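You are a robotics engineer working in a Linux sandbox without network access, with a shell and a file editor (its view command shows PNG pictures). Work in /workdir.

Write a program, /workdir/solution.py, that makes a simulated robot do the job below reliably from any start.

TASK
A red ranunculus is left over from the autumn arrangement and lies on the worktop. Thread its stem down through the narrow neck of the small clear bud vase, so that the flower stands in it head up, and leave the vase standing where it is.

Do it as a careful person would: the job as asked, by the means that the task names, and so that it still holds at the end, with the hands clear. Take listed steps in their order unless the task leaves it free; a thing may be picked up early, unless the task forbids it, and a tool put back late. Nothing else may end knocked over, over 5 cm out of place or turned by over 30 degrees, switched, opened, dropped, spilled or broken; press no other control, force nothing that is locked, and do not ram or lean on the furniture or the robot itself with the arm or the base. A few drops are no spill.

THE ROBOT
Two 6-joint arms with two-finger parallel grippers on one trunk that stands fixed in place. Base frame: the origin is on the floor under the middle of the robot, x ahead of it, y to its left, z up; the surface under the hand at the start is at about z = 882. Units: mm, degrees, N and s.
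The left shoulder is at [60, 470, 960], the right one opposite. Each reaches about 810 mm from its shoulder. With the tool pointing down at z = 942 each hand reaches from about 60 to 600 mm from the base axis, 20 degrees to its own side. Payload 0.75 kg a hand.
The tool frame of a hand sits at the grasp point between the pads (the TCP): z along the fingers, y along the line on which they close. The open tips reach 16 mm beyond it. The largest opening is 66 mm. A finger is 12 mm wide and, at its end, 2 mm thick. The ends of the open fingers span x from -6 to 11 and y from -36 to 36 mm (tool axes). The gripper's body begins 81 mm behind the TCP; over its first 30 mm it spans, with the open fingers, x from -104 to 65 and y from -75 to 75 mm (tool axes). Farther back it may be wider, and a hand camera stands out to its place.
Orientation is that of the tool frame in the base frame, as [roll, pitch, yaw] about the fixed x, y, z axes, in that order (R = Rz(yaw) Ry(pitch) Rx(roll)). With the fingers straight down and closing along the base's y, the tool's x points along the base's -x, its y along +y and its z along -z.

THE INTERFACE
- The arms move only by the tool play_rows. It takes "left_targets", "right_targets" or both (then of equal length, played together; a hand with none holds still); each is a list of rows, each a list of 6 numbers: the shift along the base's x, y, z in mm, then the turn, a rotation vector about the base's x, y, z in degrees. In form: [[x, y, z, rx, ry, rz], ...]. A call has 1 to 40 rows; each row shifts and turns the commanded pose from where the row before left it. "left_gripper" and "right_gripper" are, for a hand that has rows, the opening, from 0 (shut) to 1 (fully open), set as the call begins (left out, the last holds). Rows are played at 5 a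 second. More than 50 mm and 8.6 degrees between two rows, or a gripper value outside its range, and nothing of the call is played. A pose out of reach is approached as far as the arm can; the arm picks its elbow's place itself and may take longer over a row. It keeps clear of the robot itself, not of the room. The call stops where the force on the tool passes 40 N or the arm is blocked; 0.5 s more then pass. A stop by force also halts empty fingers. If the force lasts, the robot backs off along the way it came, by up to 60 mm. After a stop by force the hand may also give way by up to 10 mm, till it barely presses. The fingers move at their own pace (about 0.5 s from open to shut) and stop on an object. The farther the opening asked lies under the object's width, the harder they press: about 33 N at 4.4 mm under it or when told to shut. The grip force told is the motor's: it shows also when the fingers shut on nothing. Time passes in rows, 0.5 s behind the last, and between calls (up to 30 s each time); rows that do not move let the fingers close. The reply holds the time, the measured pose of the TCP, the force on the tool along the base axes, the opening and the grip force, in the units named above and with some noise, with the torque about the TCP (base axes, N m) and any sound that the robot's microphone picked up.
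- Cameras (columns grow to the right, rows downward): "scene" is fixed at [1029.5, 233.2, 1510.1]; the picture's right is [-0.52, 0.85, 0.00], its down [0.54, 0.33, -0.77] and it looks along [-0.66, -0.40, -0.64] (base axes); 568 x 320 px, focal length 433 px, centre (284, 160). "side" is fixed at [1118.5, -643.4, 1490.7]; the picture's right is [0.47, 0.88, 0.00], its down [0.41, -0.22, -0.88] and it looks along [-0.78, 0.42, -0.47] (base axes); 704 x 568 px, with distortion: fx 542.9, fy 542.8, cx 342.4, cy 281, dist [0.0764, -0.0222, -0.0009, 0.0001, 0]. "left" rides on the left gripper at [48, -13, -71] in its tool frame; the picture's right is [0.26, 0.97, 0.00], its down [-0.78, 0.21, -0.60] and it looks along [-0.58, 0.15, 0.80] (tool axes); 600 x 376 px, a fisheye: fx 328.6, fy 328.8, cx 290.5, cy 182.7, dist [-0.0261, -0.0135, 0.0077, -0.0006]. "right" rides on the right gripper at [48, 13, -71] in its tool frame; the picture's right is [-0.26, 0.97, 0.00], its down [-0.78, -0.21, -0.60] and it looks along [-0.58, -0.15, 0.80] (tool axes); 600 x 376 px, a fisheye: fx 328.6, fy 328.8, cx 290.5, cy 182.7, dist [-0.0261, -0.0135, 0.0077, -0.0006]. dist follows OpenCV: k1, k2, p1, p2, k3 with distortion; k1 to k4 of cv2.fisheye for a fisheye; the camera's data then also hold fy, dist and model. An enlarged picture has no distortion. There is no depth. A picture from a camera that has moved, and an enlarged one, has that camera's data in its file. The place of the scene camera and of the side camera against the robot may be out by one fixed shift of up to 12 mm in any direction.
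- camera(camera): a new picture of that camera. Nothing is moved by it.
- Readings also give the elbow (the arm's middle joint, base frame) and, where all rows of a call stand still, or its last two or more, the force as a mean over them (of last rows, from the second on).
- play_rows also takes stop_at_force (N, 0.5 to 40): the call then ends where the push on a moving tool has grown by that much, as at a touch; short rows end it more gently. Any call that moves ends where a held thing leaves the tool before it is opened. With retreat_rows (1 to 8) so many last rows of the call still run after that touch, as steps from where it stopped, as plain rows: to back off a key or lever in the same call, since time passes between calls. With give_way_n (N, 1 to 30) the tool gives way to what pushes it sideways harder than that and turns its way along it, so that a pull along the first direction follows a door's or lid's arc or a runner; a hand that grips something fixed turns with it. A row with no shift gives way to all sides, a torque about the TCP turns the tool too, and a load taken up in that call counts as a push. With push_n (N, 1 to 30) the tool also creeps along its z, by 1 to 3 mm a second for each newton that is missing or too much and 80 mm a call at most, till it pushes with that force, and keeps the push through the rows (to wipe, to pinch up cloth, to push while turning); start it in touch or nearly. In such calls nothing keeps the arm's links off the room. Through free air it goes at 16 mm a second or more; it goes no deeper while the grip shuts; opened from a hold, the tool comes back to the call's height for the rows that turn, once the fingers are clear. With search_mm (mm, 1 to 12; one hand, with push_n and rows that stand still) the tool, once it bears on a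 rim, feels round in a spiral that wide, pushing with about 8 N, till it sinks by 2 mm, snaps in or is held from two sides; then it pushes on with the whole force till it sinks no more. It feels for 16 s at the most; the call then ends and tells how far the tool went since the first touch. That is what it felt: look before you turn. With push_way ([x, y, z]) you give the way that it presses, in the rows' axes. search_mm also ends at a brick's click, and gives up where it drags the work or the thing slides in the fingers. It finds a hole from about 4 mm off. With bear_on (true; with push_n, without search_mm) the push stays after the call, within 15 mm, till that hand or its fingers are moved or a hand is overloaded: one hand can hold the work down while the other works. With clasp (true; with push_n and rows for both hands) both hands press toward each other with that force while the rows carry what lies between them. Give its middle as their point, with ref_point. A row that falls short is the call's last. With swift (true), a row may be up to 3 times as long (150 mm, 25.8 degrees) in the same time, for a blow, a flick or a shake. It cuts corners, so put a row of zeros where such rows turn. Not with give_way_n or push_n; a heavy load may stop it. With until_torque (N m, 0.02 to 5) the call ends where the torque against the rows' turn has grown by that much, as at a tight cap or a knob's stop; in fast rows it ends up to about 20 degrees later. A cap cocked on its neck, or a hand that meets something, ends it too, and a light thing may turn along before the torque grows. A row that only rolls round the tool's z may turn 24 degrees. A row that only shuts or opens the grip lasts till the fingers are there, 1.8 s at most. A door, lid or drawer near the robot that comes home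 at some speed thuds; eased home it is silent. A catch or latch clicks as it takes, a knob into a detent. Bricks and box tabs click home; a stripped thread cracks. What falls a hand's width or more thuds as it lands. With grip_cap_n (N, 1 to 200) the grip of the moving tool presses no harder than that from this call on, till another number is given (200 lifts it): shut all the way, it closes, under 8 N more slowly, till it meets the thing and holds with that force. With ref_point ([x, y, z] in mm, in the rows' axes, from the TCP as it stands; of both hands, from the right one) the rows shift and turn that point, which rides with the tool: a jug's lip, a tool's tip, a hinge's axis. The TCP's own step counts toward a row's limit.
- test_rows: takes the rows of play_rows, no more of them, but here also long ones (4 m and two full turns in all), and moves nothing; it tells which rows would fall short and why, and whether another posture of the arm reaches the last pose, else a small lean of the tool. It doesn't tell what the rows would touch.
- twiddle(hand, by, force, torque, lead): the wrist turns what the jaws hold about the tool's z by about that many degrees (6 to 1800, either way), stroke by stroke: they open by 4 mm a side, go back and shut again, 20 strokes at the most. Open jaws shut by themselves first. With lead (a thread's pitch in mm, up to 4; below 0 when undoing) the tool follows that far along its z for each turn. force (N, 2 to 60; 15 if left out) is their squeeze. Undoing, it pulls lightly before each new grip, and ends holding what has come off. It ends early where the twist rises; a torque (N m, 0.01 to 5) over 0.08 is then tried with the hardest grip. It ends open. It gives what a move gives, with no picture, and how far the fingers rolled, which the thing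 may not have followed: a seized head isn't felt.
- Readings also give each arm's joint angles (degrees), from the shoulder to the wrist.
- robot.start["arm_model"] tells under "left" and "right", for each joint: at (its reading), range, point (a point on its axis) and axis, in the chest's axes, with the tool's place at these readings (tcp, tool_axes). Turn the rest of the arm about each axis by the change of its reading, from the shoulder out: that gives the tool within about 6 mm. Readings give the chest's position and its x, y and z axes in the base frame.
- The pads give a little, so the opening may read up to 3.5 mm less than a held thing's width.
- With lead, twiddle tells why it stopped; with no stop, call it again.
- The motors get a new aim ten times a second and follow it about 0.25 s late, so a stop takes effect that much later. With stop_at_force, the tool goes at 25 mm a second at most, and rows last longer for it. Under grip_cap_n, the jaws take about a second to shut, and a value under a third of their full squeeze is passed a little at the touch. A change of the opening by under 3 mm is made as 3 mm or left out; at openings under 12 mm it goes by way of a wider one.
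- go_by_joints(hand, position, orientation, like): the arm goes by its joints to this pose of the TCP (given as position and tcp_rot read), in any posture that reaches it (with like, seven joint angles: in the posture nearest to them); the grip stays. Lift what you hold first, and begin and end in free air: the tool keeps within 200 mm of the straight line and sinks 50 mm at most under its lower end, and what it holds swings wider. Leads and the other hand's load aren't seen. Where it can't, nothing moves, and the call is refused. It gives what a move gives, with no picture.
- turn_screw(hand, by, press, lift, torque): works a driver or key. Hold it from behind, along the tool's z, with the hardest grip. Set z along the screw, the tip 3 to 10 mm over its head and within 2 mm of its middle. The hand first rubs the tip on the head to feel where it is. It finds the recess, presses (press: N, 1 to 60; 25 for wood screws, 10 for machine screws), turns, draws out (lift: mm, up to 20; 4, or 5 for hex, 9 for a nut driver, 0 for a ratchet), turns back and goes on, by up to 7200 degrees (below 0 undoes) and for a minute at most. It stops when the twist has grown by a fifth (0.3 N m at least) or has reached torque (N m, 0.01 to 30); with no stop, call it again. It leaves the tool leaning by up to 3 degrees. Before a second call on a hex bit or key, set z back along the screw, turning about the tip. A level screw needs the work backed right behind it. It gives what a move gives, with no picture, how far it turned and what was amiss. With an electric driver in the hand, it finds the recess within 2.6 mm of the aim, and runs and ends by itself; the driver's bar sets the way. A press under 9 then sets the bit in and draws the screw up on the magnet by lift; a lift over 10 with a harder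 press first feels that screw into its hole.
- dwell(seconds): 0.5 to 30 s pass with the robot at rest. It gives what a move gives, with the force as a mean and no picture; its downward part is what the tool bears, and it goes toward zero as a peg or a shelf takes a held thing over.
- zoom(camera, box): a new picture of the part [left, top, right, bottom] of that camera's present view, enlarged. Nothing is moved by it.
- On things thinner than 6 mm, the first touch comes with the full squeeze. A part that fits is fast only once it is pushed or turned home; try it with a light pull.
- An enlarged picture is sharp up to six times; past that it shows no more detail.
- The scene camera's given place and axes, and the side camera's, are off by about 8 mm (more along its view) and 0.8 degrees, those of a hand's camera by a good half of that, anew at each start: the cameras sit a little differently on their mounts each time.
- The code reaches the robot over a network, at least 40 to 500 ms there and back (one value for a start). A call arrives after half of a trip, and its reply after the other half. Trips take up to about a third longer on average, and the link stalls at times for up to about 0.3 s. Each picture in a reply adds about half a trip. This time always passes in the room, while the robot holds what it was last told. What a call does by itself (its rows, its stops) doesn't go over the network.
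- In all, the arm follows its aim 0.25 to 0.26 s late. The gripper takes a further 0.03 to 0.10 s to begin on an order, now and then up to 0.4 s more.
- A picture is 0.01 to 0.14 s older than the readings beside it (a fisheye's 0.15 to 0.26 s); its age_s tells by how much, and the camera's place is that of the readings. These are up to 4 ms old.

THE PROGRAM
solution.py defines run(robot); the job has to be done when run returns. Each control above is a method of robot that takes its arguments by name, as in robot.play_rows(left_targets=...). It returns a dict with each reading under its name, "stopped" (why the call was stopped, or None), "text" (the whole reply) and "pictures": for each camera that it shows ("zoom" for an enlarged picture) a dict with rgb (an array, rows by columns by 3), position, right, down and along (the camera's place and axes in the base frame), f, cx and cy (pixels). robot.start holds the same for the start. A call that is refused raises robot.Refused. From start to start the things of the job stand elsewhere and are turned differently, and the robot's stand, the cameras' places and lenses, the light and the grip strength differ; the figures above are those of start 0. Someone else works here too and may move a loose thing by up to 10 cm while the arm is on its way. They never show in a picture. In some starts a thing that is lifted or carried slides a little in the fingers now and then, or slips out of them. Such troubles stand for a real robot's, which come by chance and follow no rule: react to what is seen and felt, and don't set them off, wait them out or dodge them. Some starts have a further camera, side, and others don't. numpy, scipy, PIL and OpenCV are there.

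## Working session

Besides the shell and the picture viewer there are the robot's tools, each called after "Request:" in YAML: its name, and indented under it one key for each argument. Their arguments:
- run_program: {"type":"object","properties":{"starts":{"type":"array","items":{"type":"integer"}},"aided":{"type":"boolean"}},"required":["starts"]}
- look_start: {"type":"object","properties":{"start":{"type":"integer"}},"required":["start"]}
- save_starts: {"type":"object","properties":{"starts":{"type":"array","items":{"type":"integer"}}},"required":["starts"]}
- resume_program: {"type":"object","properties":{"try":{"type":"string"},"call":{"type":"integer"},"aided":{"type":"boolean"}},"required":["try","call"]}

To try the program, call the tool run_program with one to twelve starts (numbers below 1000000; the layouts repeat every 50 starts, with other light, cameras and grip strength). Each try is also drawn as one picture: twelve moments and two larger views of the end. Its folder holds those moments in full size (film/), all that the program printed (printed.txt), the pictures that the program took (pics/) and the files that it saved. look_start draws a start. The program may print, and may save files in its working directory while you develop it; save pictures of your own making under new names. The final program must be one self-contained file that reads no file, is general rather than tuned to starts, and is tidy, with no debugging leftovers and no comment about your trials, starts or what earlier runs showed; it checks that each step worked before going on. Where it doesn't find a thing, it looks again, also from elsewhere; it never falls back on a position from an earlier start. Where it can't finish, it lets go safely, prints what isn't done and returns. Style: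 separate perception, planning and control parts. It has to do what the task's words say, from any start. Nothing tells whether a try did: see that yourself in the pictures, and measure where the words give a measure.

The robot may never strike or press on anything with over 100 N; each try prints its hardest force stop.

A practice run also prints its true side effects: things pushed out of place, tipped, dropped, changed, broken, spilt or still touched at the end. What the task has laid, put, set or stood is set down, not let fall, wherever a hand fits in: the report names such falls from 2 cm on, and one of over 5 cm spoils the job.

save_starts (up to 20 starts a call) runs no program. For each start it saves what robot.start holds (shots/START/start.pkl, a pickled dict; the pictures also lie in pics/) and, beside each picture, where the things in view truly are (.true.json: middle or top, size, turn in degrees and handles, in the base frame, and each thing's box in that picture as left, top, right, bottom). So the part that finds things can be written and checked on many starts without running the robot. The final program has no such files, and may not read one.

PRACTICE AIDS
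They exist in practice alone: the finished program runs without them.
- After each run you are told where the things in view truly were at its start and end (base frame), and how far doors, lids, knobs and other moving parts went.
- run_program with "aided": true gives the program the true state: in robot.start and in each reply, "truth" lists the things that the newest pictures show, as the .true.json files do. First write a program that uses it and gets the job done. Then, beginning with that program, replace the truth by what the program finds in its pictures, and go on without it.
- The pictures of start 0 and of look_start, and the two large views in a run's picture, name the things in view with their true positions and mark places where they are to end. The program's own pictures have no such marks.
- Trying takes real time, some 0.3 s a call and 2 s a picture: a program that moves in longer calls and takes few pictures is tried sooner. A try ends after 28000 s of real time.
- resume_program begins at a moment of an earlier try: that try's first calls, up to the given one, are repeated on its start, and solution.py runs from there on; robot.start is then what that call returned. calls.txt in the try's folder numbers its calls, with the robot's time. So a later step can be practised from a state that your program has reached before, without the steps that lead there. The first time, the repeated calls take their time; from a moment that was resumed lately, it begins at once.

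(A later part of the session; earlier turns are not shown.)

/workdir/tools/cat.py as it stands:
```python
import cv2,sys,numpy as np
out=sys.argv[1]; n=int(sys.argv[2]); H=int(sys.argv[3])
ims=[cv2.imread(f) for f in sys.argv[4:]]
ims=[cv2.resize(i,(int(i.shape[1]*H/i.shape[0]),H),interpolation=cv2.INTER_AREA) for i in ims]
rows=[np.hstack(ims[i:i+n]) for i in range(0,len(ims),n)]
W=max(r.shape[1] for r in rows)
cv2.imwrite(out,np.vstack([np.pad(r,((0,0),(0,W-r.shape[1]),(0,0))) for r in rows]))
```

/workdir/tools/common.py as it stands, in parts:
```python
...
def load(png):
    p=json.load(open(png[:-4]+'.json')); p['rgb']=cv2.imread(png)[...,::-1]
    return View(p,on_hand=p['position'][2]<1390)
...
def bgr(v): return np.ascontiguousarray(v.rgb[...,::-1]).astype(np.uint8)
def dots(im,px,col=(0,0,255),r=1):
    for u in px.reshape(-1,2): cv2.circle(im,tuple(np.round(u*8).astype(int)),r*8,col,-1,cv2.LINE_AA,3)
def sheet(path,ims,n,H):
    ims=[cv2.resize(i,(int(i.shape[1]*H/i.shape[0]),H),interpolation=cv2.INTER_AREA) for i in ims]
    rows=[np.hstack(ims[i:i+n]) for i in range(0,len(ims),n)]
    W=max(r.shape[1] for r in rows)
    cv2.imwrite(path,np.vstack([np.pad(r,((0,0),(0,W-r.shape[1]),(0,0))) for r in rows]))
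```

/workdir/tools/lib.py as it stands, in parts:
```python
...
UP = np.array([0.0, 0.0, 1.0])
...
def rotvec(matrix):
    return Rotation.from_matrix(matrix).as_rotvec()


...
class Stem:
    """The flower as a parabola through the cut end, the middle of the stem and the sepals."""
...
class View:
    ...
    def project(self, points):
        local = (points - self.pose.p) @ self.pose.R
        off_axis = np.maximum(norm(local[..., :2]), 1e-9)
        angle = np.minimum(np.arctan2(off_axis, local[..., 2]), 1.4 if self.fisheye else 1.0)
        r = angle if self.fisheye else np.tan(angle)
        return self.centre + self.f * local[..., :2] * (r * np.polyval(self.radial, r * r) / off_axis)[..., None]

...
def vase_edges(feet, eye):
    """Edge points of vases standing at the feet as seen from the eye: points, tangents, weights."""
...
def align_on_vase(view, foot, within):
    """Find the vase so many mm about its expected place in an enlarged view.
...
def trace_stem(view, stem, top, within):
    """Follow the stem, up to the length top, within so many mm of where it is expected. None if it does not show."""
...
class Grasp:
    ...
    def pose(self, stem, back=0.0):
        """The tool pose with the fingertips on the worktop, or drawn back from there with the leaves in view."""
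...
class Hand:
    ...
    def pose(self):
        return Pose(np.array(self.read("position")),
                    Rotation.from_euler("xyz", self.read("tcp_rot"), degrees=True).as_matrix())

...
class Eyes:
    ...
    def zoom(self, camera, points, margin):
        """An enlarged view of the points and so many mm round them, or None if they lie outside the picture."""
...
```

View /workdir/view/a.png

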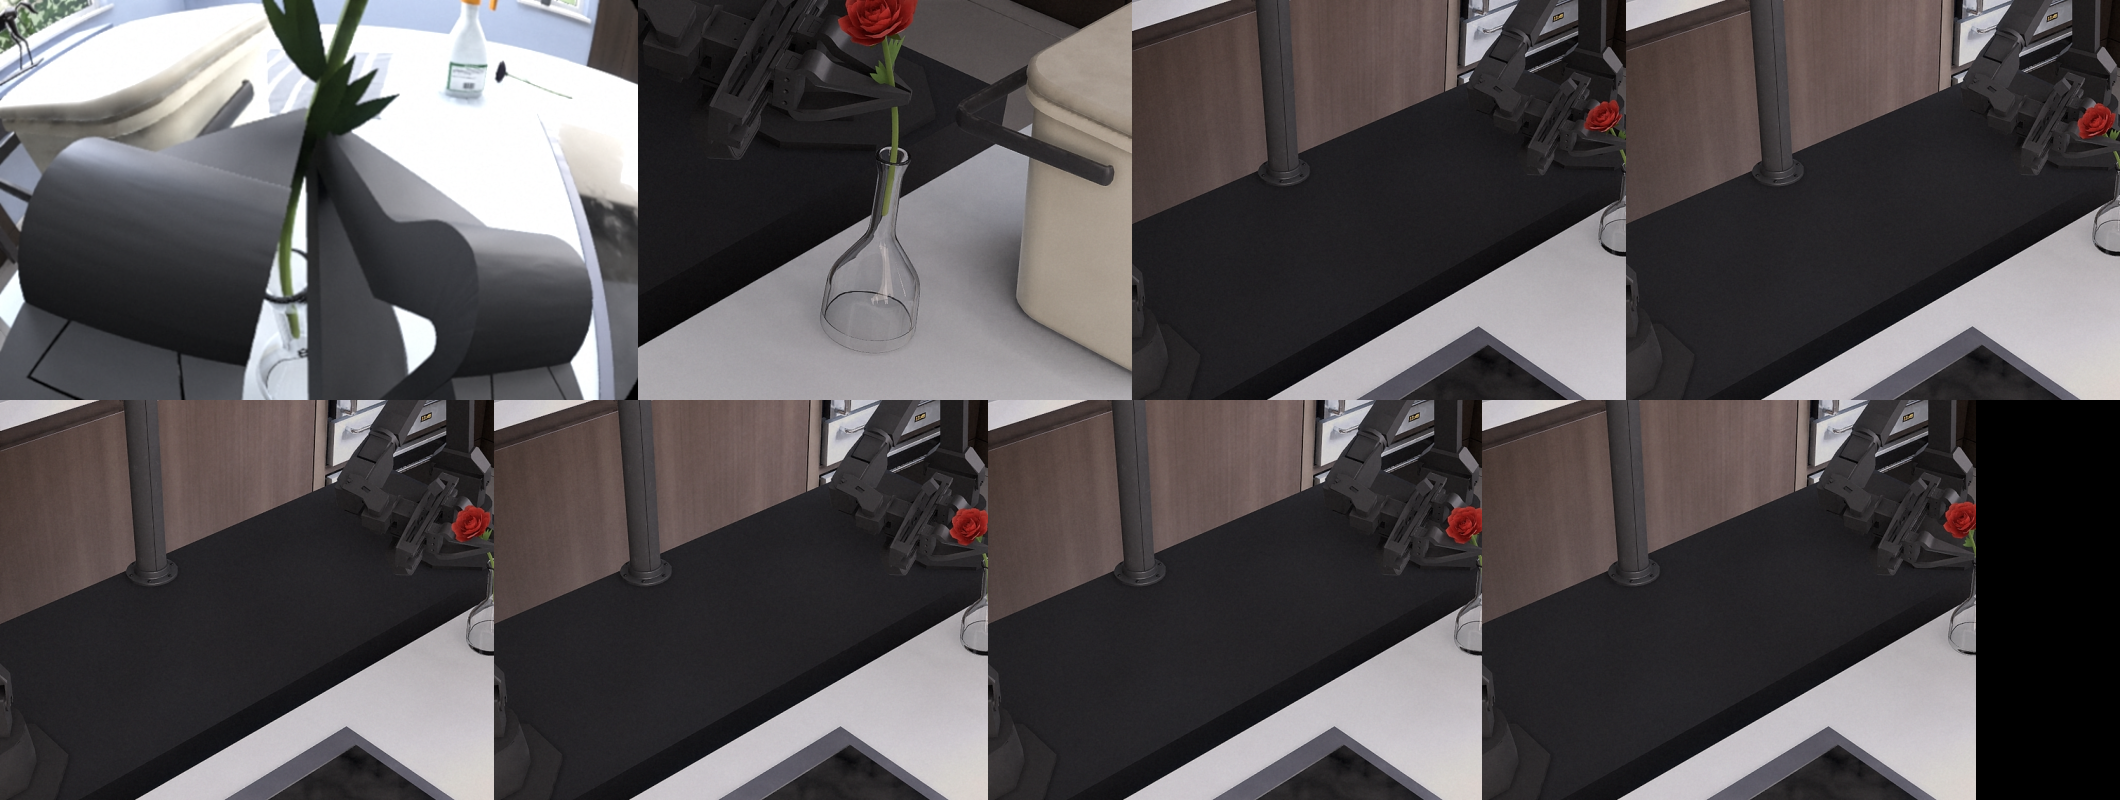

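```bash
cd /workdir && cat > solution.py <<'EOF'
import numpy as np
def run(robot):
    z=[[0]*6]*2
    def tr(r): return [ (t.get('centre')) for t in r.get('truth',[]) if t.get('name','') in('ranunculus','bud vase')]
    for o in (6.5,12,18,24,32,50):
        r=robot.play_rows(left_targets=z,left_gripper=o/66)
        print(o,tr(r), r['left_position'])
        if o in (6.5,24,50): robot.zoom(camera="side",box=[450,220,550,380]); robot.camera(camera="left")
    for k in range(5):
        r=robot.play_rows(left_targets=[[-6,-2,1.5,0,0,0]]*2)
        print(tr(r), r['left_position'])
        robot.zoom(camera="side",box=[450,220,550,380]); robot.camera(camera="left")
EOF
```

```text
(no output)
```

Request:
resume_program:
  try: "011_start2"
  call: 46
  aided: true

```text
start 2: the program ran to its end; ended at 100 s after 27 calls; force stops 0; side effects: none; picture: runs/015_start2/film.png
truly, at the start (base frame, mm): ranunculus middle [460.0, 19.0, 893.0], turned 115.0 degrees; bud vase top [359.0, 161.0, 892.0], turned -154.0 degrees; food waste caddy handle middle [386.0, 350.0, 1033.0], turned to -94.0 degrees (shut -94.0, open 94.0); food waste caddy lid middle [481.0, 350.0, 1075.0], turned to -0.0 degrees (shut 0.0, open 108.0); bud vase middle [359.0, 161.0, 955.0], turned -154.0 degrees; food waste caddy middle [480.0, 350.0, 974.0], turned 90.0 degrees; woody acacia branch middle [764.0, -675.0, 890.0], turned -5.0 degrees
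truly, at the end (base frame, mm): ranunculus middle [343.0, 192.0, 999.0], turned 21.0 degrees; bud vase top [339.0, 199.0, 892.0], turned -175.0 degrees; bud vase middle [339.0, 199.0, 955.0], turned -175.0 degrees; food waste caddy handle middle [386.0, 350.0, 1033.0], turned to -94.0 degrees (shut -94.0, open 94.0); food waste caddy lid middle [481.0, 350.0, 1075.0], turned to -0.0 degrees (shut 0.0, open 108.0); food waste caddy middle [480.0, 350.0, 974.0], turned 90.0 degrees
truly, parts that move: food waste caddy handle turns from -94 (shut) to 94 (open) degrees: -94 at the start, -94 to -94 on the way, -94 at the end; food waste caddy lid turns from 0 (shut) to 108 (open) degrees: -0 at the start, -0 to -0 on the way, -0 at the end
6.5 [[351.0, 153.0, 1056.0], None, [348.0, 188.0, 958.0]] [358.8, 151.9, 1083.9]
12 [[353.0, 154.0, 1054.0], None, [347.0, 190.0, 958.0]] [358.8, 151.9, 1083.9]
18 [[354.0, 155.0, 1053.0], None, [346.0, 191.0, 958.0]] [358.9, 151.9, 1084.0]
24 [[357.0, 157.0, 1052.0], None, [345.0, 192.0, 957.0]] [359.0, 152.0, 1084.0]
32 [[357.0, 161.0, 1053.0], None, [344.0, 193.0, 957.0]] [359.0, 152.0, 1084.0]
50 [[353.0, 166.0, 1054.0], None, [342.0, 196.0, 956.0]] [359.0, 152.0, 1084.0]
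[[346.0, 165.0, 1054.0], None, [339.0, 195.0, 956.0]] [348.1, 149.4, 1084.9]
[[346.0, 165.0, 1054.0], None, [339.0, 195.0, 956.0]] [336.5, 146.2, 1086.4]
[[344.0, 187.0, 1014.0], None, [339.0, 199.0, 955.0]] [323.7, 141.8, 1089.2]
[[343.0, 192.0, 999.0], None, [339.0, 199.0, 955.0]] [311.9, 138.1, 1093.0]
[[343.0, 192.0, 999.0], None, [339.0, 199.0, 955.0]] [300.0, 134.4, 1096.7]
```

```bash
cd /workdir && python tools/cat.py view/a.png 9 420 runs/015_start2/pics/*zoom.png; python tools/cat.py view/b.png 4 250 runs/015_start2/pics/*left.png
```

```text
(no output)
```

View /workdir/view/a.png

```text
read_image /workdir/view/a.png failed: ret.returncode=1, ret.stderr=b'convert: the picture is 4662x420 pixels; each side may be at most 4096\n'
```

```bash
cd /workdir && ls runs/015_start2/pics/*zoom.png;  python tools/cat.py view/a.png 8 360 $(ls runs/015_start2/pics/*zoom.png | tail -8)
```

```text
runs/015_start2/pics/059_zoom.png
runs/015_start2/pics/061_zoom.png
runs/015_start2/pics/068_zoom.png
runs/015_start2/pics/072_zoom.png
runs/015_start2/pics/076_zoom.png
runs/015_start2/pics/079_zoom.png
runs/015_start2/pics/082_zoom.png
runs/015_start2/pics/086_zoom.png
runs/015_start2/pics/089_zoom.png
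```

View /workdir/view/a.png

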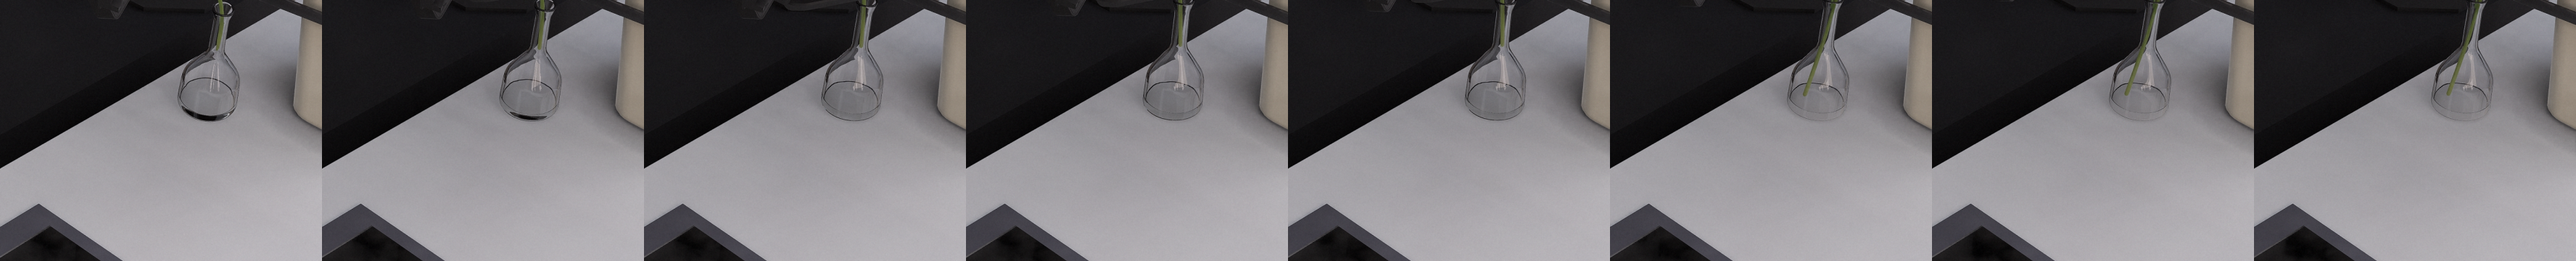

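```bash
cd /workdir && cat > solution.py <<'EOF'
import numpy as np
def run(robot):
    z=[[0]*6]*2
    def tr(r): return [ (t.get('centre')) for t in r.get('truth',[]) if t.get('name','') in('ranunculus','bud vase')]
    print(tr(robot.start), robot.start['left_position'])
    box=[470,130,560,330]
    r=robot.zoom(camera="side",box=box); print(tr(r))
    r=robot.dwell(seconds=1); print(tr(r), r['left_position'], r['left_width'], r['left_gripper_force'])
    r=robot.play_rows(left_targets=z); print(tr(r), r['left_position'], r['left_width'], r['left_gripper_force'])
    r=robot.zoom(camera="side",box=box)
    for o in (6.5,12):
        r=robot.play_rows(left_targets=z,left_gripper=o/66)
        print(o,tr(r), r['left_position'], r['left_width'])
        robot.zoom(camera="side",box=box)
EOF
ls runs/011_start2/pics/*.png | tail -12
```

```text
runs/011_start2/pics/041_zoom.png
runs/011_start2/pics/042_zoom.png
runs/011_start2/pics/046_zoom.png
runs/011_start2/pics/047_zoom.png
runs/011_start2/pics/052_zoom.png
runs/011_start2/pics/053_zoom.png
runs/011_start2/pics/056_zoom.png
runs/011_start2/pics/057_zoom.png
runs/011_start2/pics/059_zoom.png
runs/011_start2/pics/060_zoom.png
runs/011_start2/pics/074_zoom.png
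runs/011_start2/pics/075_zoom.png
```

Request:
resume_program:
  try: "011_start2"
  call: 46
  aided: true

```text
start 2: the program ran to its end; ended at 82 s after 8 calls; force stops 0; side effects: stem is still touched; picture: runs/016_start2/film.png
truly, at the start (base frame, mm): ranunculus middle [460.0, 19.0, 893.0], turned 115.0 degrees; bud vase top [359.0, 161.0, 892.0], turned -154.0 degrees; food waste caddy handle middle [386.0, 350.0, 1033.0], turned to -94.0 degrees (shut -94.0, open 94.0); food waste caddy lid middle [481.0, 350.0, 1075.0], turned to -0.0 degrees (shut 0.0, open 108.0); bud vase middle [359.0, 161.0, 955.0], turned -154.0 degrees; food waste caddy middle [480.0, 350.0, 974.0], turned 90.0 degrees; woody acacia branch middle [764.0, -675.0, 890.0], turned -5.0 degrees
truly, at the end (base frame, mm): ranunculus middle [351.0, 156.0, 1050.0], turned -34.0 degrees; bud vase top [346.0, 211.0, 897.0], turned -174.0 degrees; bud vase middle [351.0, 198.0, 958.0], turned -174.0 degrees; food waste caddy handle middle [386.0, 350.0, 1033.0], turned to -94.0 degrees (shut -94.0, open 94.0); food waste caddy lid middle [481.0, 350.0, 1075.0], turned to -0.0 degrees (shut 0.0, open 108.0); food waste caddy middle [480.0, 350.0, 974.0], turned 90.0 degrees
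truly, parts that move: food waste caddy handle turns from -94 (shut) to 94 (open) degrees: -94 at the start, -94 to -94 on the way, -94 at the end; food waste caddy lid turns from 0 (shut) to 108 (open) degrees: -0 at the start, -0 to -0 on the way, -0 at the end
[[358.0, 142.0, 1073.0], None, [359.0, 161.0, 955.0]] [358.6, 151.5, 1084.8]
[[358.0, 142.0, 1072.0], None, [359.0, 161.0, 955.0]]
[[358.0, 142.0, 1072.0], None, [359.0, 161.0, 955.0]] [358.8, 152.0, 1083.7] 1.6 23.2
[[358.0, 142.0, 1072.0], None, [359.0, 161.0, 955.0]] [358.8, 152.0, 1083.5] 1.6 22.9
6.5 [[350.0, 156.0, 1052.0], [351.0, 197.0, 959.0]] [358.8, 152.1, 1083.2] 6.7
12 [[351.0, 156.0, 1050.0], None, [351.0, 198.0, 958.0]] [358.9, 152.1, 1083.2] 11.7
```

```bash
cd /workdir && python tools/cat.py view/a.png 4 600 $(ls runs/016_start2/pics/*zoom.png | tail -4); cat > solution.py <<'EOF'
import numpy as np
def run(robot):
    z=[[0]*6]*2
    def tr(r): return [ (t.get('centre')) for t in r.get('truth',[]) if t.get('name','') in('ranunculus','bud vase')]
    box=[470,130,560,330]
    for o in (14,20,26,34,50):
        r=robot.play_rows(left_targets=z,left_gripper=o/66)
        print(o,tr(r), r['left_position'], r['left_width'])
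        robot.zoom(camera="side",box=box)
    for k in range(5):
        r=robot.play_rows(left_targets=[[-6,-2,1.5,0,0,0]]*2)
        print(tr(r), r['left_position'])
EOF
```

```text
(no output)
```

View /workdir/view/a.png

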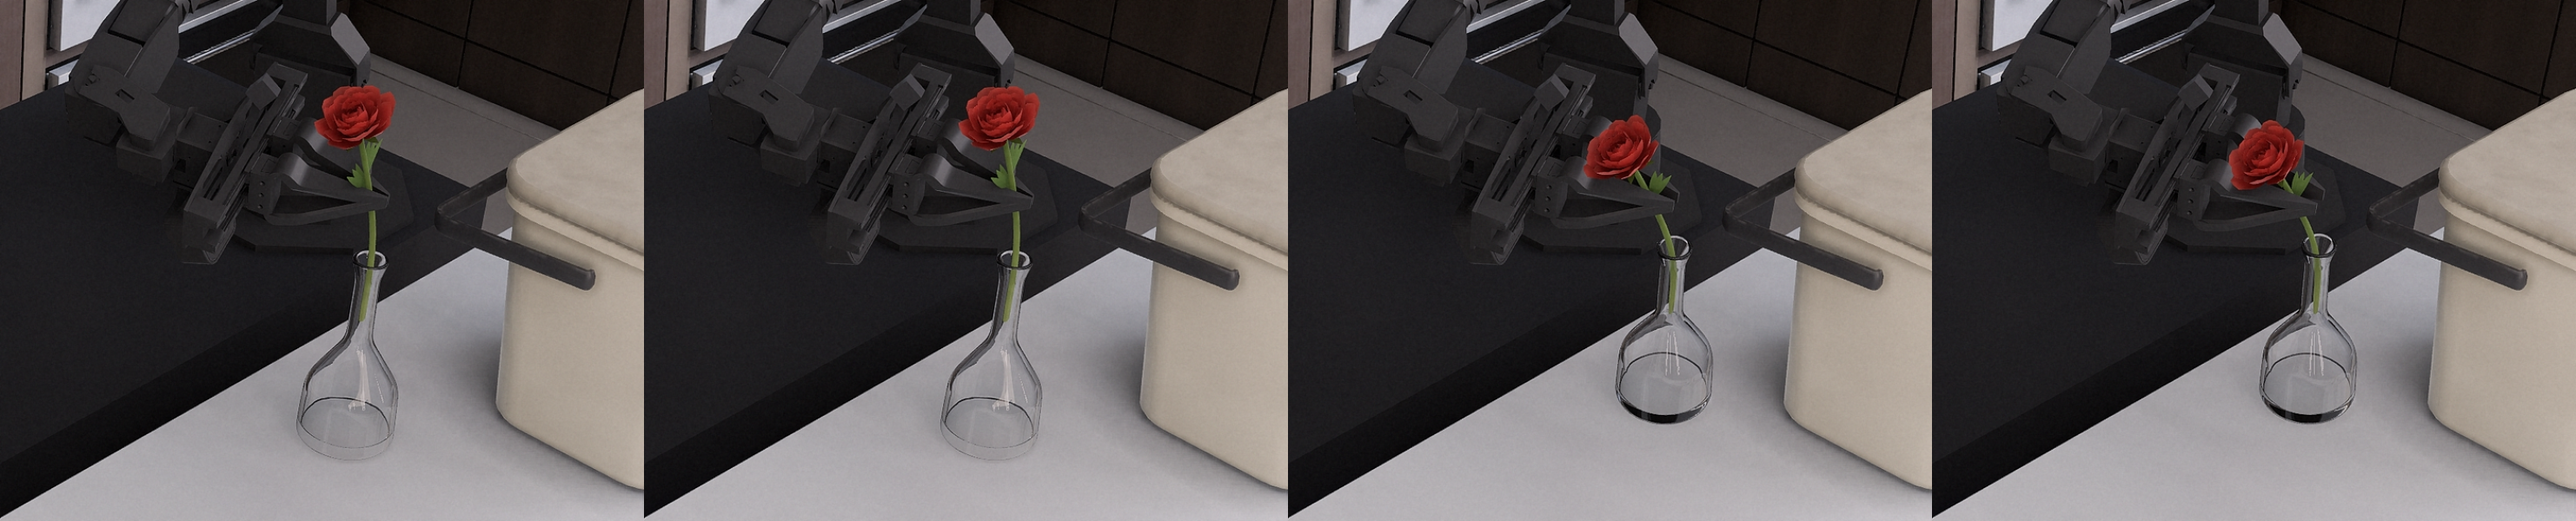

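Request:
resume_program:
  try: "011_start2"
  call: 46
  aided: true

```text
start 2: the program ran to its end; ended at 89 s after 15 calls; force stops 0; side effects: none; picture: runs/017_start2/film.png
truly, at the start (base frame, mm): ranunculus middle [460.0, 19.0, 893.0], turned 115.0 degrees; bud vase top [359.0, 161.0, 892.0], turned -154.0 degrees; food waste caddy handle middle [386.0, 350.0, 1033.0], turned to -94.0 degrees (shut -94.0, open 94.0); food waste caddy lid middle [481.0, 350.0, 1075.0], turned to -0.0 degrees (shut 0.0, open 108.0); bud vase middle [359.0, 161.0, 955.0], turned -154.0 degrees; food waste caddy middle [480.0, 350.0, 974.0], turned 90.0 degrees; woody acacia branch middle [764.0, -675.0, 890.0], turned -5.0 degrees
truly, at the end (base frame, mm): ranunculus middle [365.0, 157.0, 998.0], turned 56.0 degrees; bud vase top [359.0, 161.0, 892.0], turned -154.0 degrees; bud vase middle [359.0, 161.0, 955.0], turned -154.0 degrees; food waste caddy handle middle [386.0, 350.0, 1033.0], turned to -94.0 degrees (shut -94.0, open 94.0); food waste caddy lid middle [481.0, 350.0, 1075.0], turned to -0.0 degrees (shut 0.0, open 108.0); food waste caddy middle [480.0, 350.0, 974.0], turned 90.0 degrees
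truly, parts that move: food waste caddy handle turns from -94 (shut) to 94 (open) degrees: -94 at the start, -94 to -94 on the way, -94 at the end; food waste caddy lid turns from 0 (shut) to 108 (open) degrees: -0 at the start, -0 to -0 on the way, -0 at the end
14 [[351.0, 147.0, 1035.0], None, [359.0, 161.0, 955.0]] [358.8, 151.8, 1083.9] 13.6
20 [[351.0, 146.0, 1035.0], None, [359.0, 161.0, 955.0]] [358.8, 151.9, 1084.0] 19.6
26 [[352.0, 145.0, 1034.0], None, [359.0, 161.0, 955.0]] [358.9, 151.9, 1084.0] 25.5
34 [[353.0, 144.0, 1033.0], None, [359.0, 161.0, 955.0]] [358.9, 151.9, 1084.0] 33.6
50 [[361.0, 145.0, 1024.0], None, [359.0, 161.0, 955.0]] [358.9, 152.0, 1083.9] 49.7
[[360.0, 153.0, 1009.0], None, [359.0, 161.0, 955.0]] [348.1, 149.2, 1085.1]
[[363.0, 156.0, 1005.0], None, [359.0, 161.0, 955.0]] [335.7, 146.0, 1086.2]
[[365.0, 157.0, 998.0], None, [359.0, 161.0, 955.0]] [324.0, 141.8, 1089.5]
[[365.0, 157.0, 998.0], None, [359.0, 161.0, 955.0]] [312.1, 138.1, 1093.0]
[[365.0, 157.0, 998.0], None, [359.0, 161.0, 955.0]] [300.4, 134.6, 1096.9]
```

```bash
cd /workdir && cat > tools/t9.py <<'EOF'
from common import *
ims=[]
for n,foot in (('088',None),('093',None),('075',None),('090',None)):
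    v=load(f'runs/011_start25/pics/{n}_zoom.png')
    foot=np.array([609.,179,880])
    al,w,r=align_on_vase(v,foot,66)
    pts,_,wt=vase_edges(foot,al.pose.p)
    im=bgr(v); dots(im,al.project(pts[wt>0]))
    st=Stem(foot+np.outer(149-(45 if n in('088','075') else 85)+np.linspace(0,167,3),UP))
    tr=trace_stem(al,st,90,36)
    if tr: dots(im,tr.pixels,(255,0,0)); dots(im,tr.end,(0,255,255),3)
    print(n,w,r,al.pose.p,v.pose.p,np.degrees(rotvec(al.pose.R@v.pose.R.T)))
    ims.append(im)
sheet('view/a.png',ims,4,640)
EOF
python tools/t9.py
```

```text
088 0.7415611087098894 0.6108607179859182 [ 517.24 -168.64 1233.56] [ 514.9 -177.5 1238.8] [ 1.03 -2.5  -0.95]
093 0.6229275262144098 0.43620670306666987 [ 514.71 -175.44 1237.63] [ 514.  -178.1 1239.2] [ 2.58  2.26 -5.53]
075 0.7470694976575594 0.6812199302151416 [ 971.31 -595.54 1666.58] [ 976.2 -606.  1675.2] [-0.41  0.3  -1.2 ]
090 0.7400292046623088 0.5444952714023048 [ 975.65 -604.82 1674.23] [ 976.2 -606.  1675.2] [-0.34  0.35 -1.18]
```

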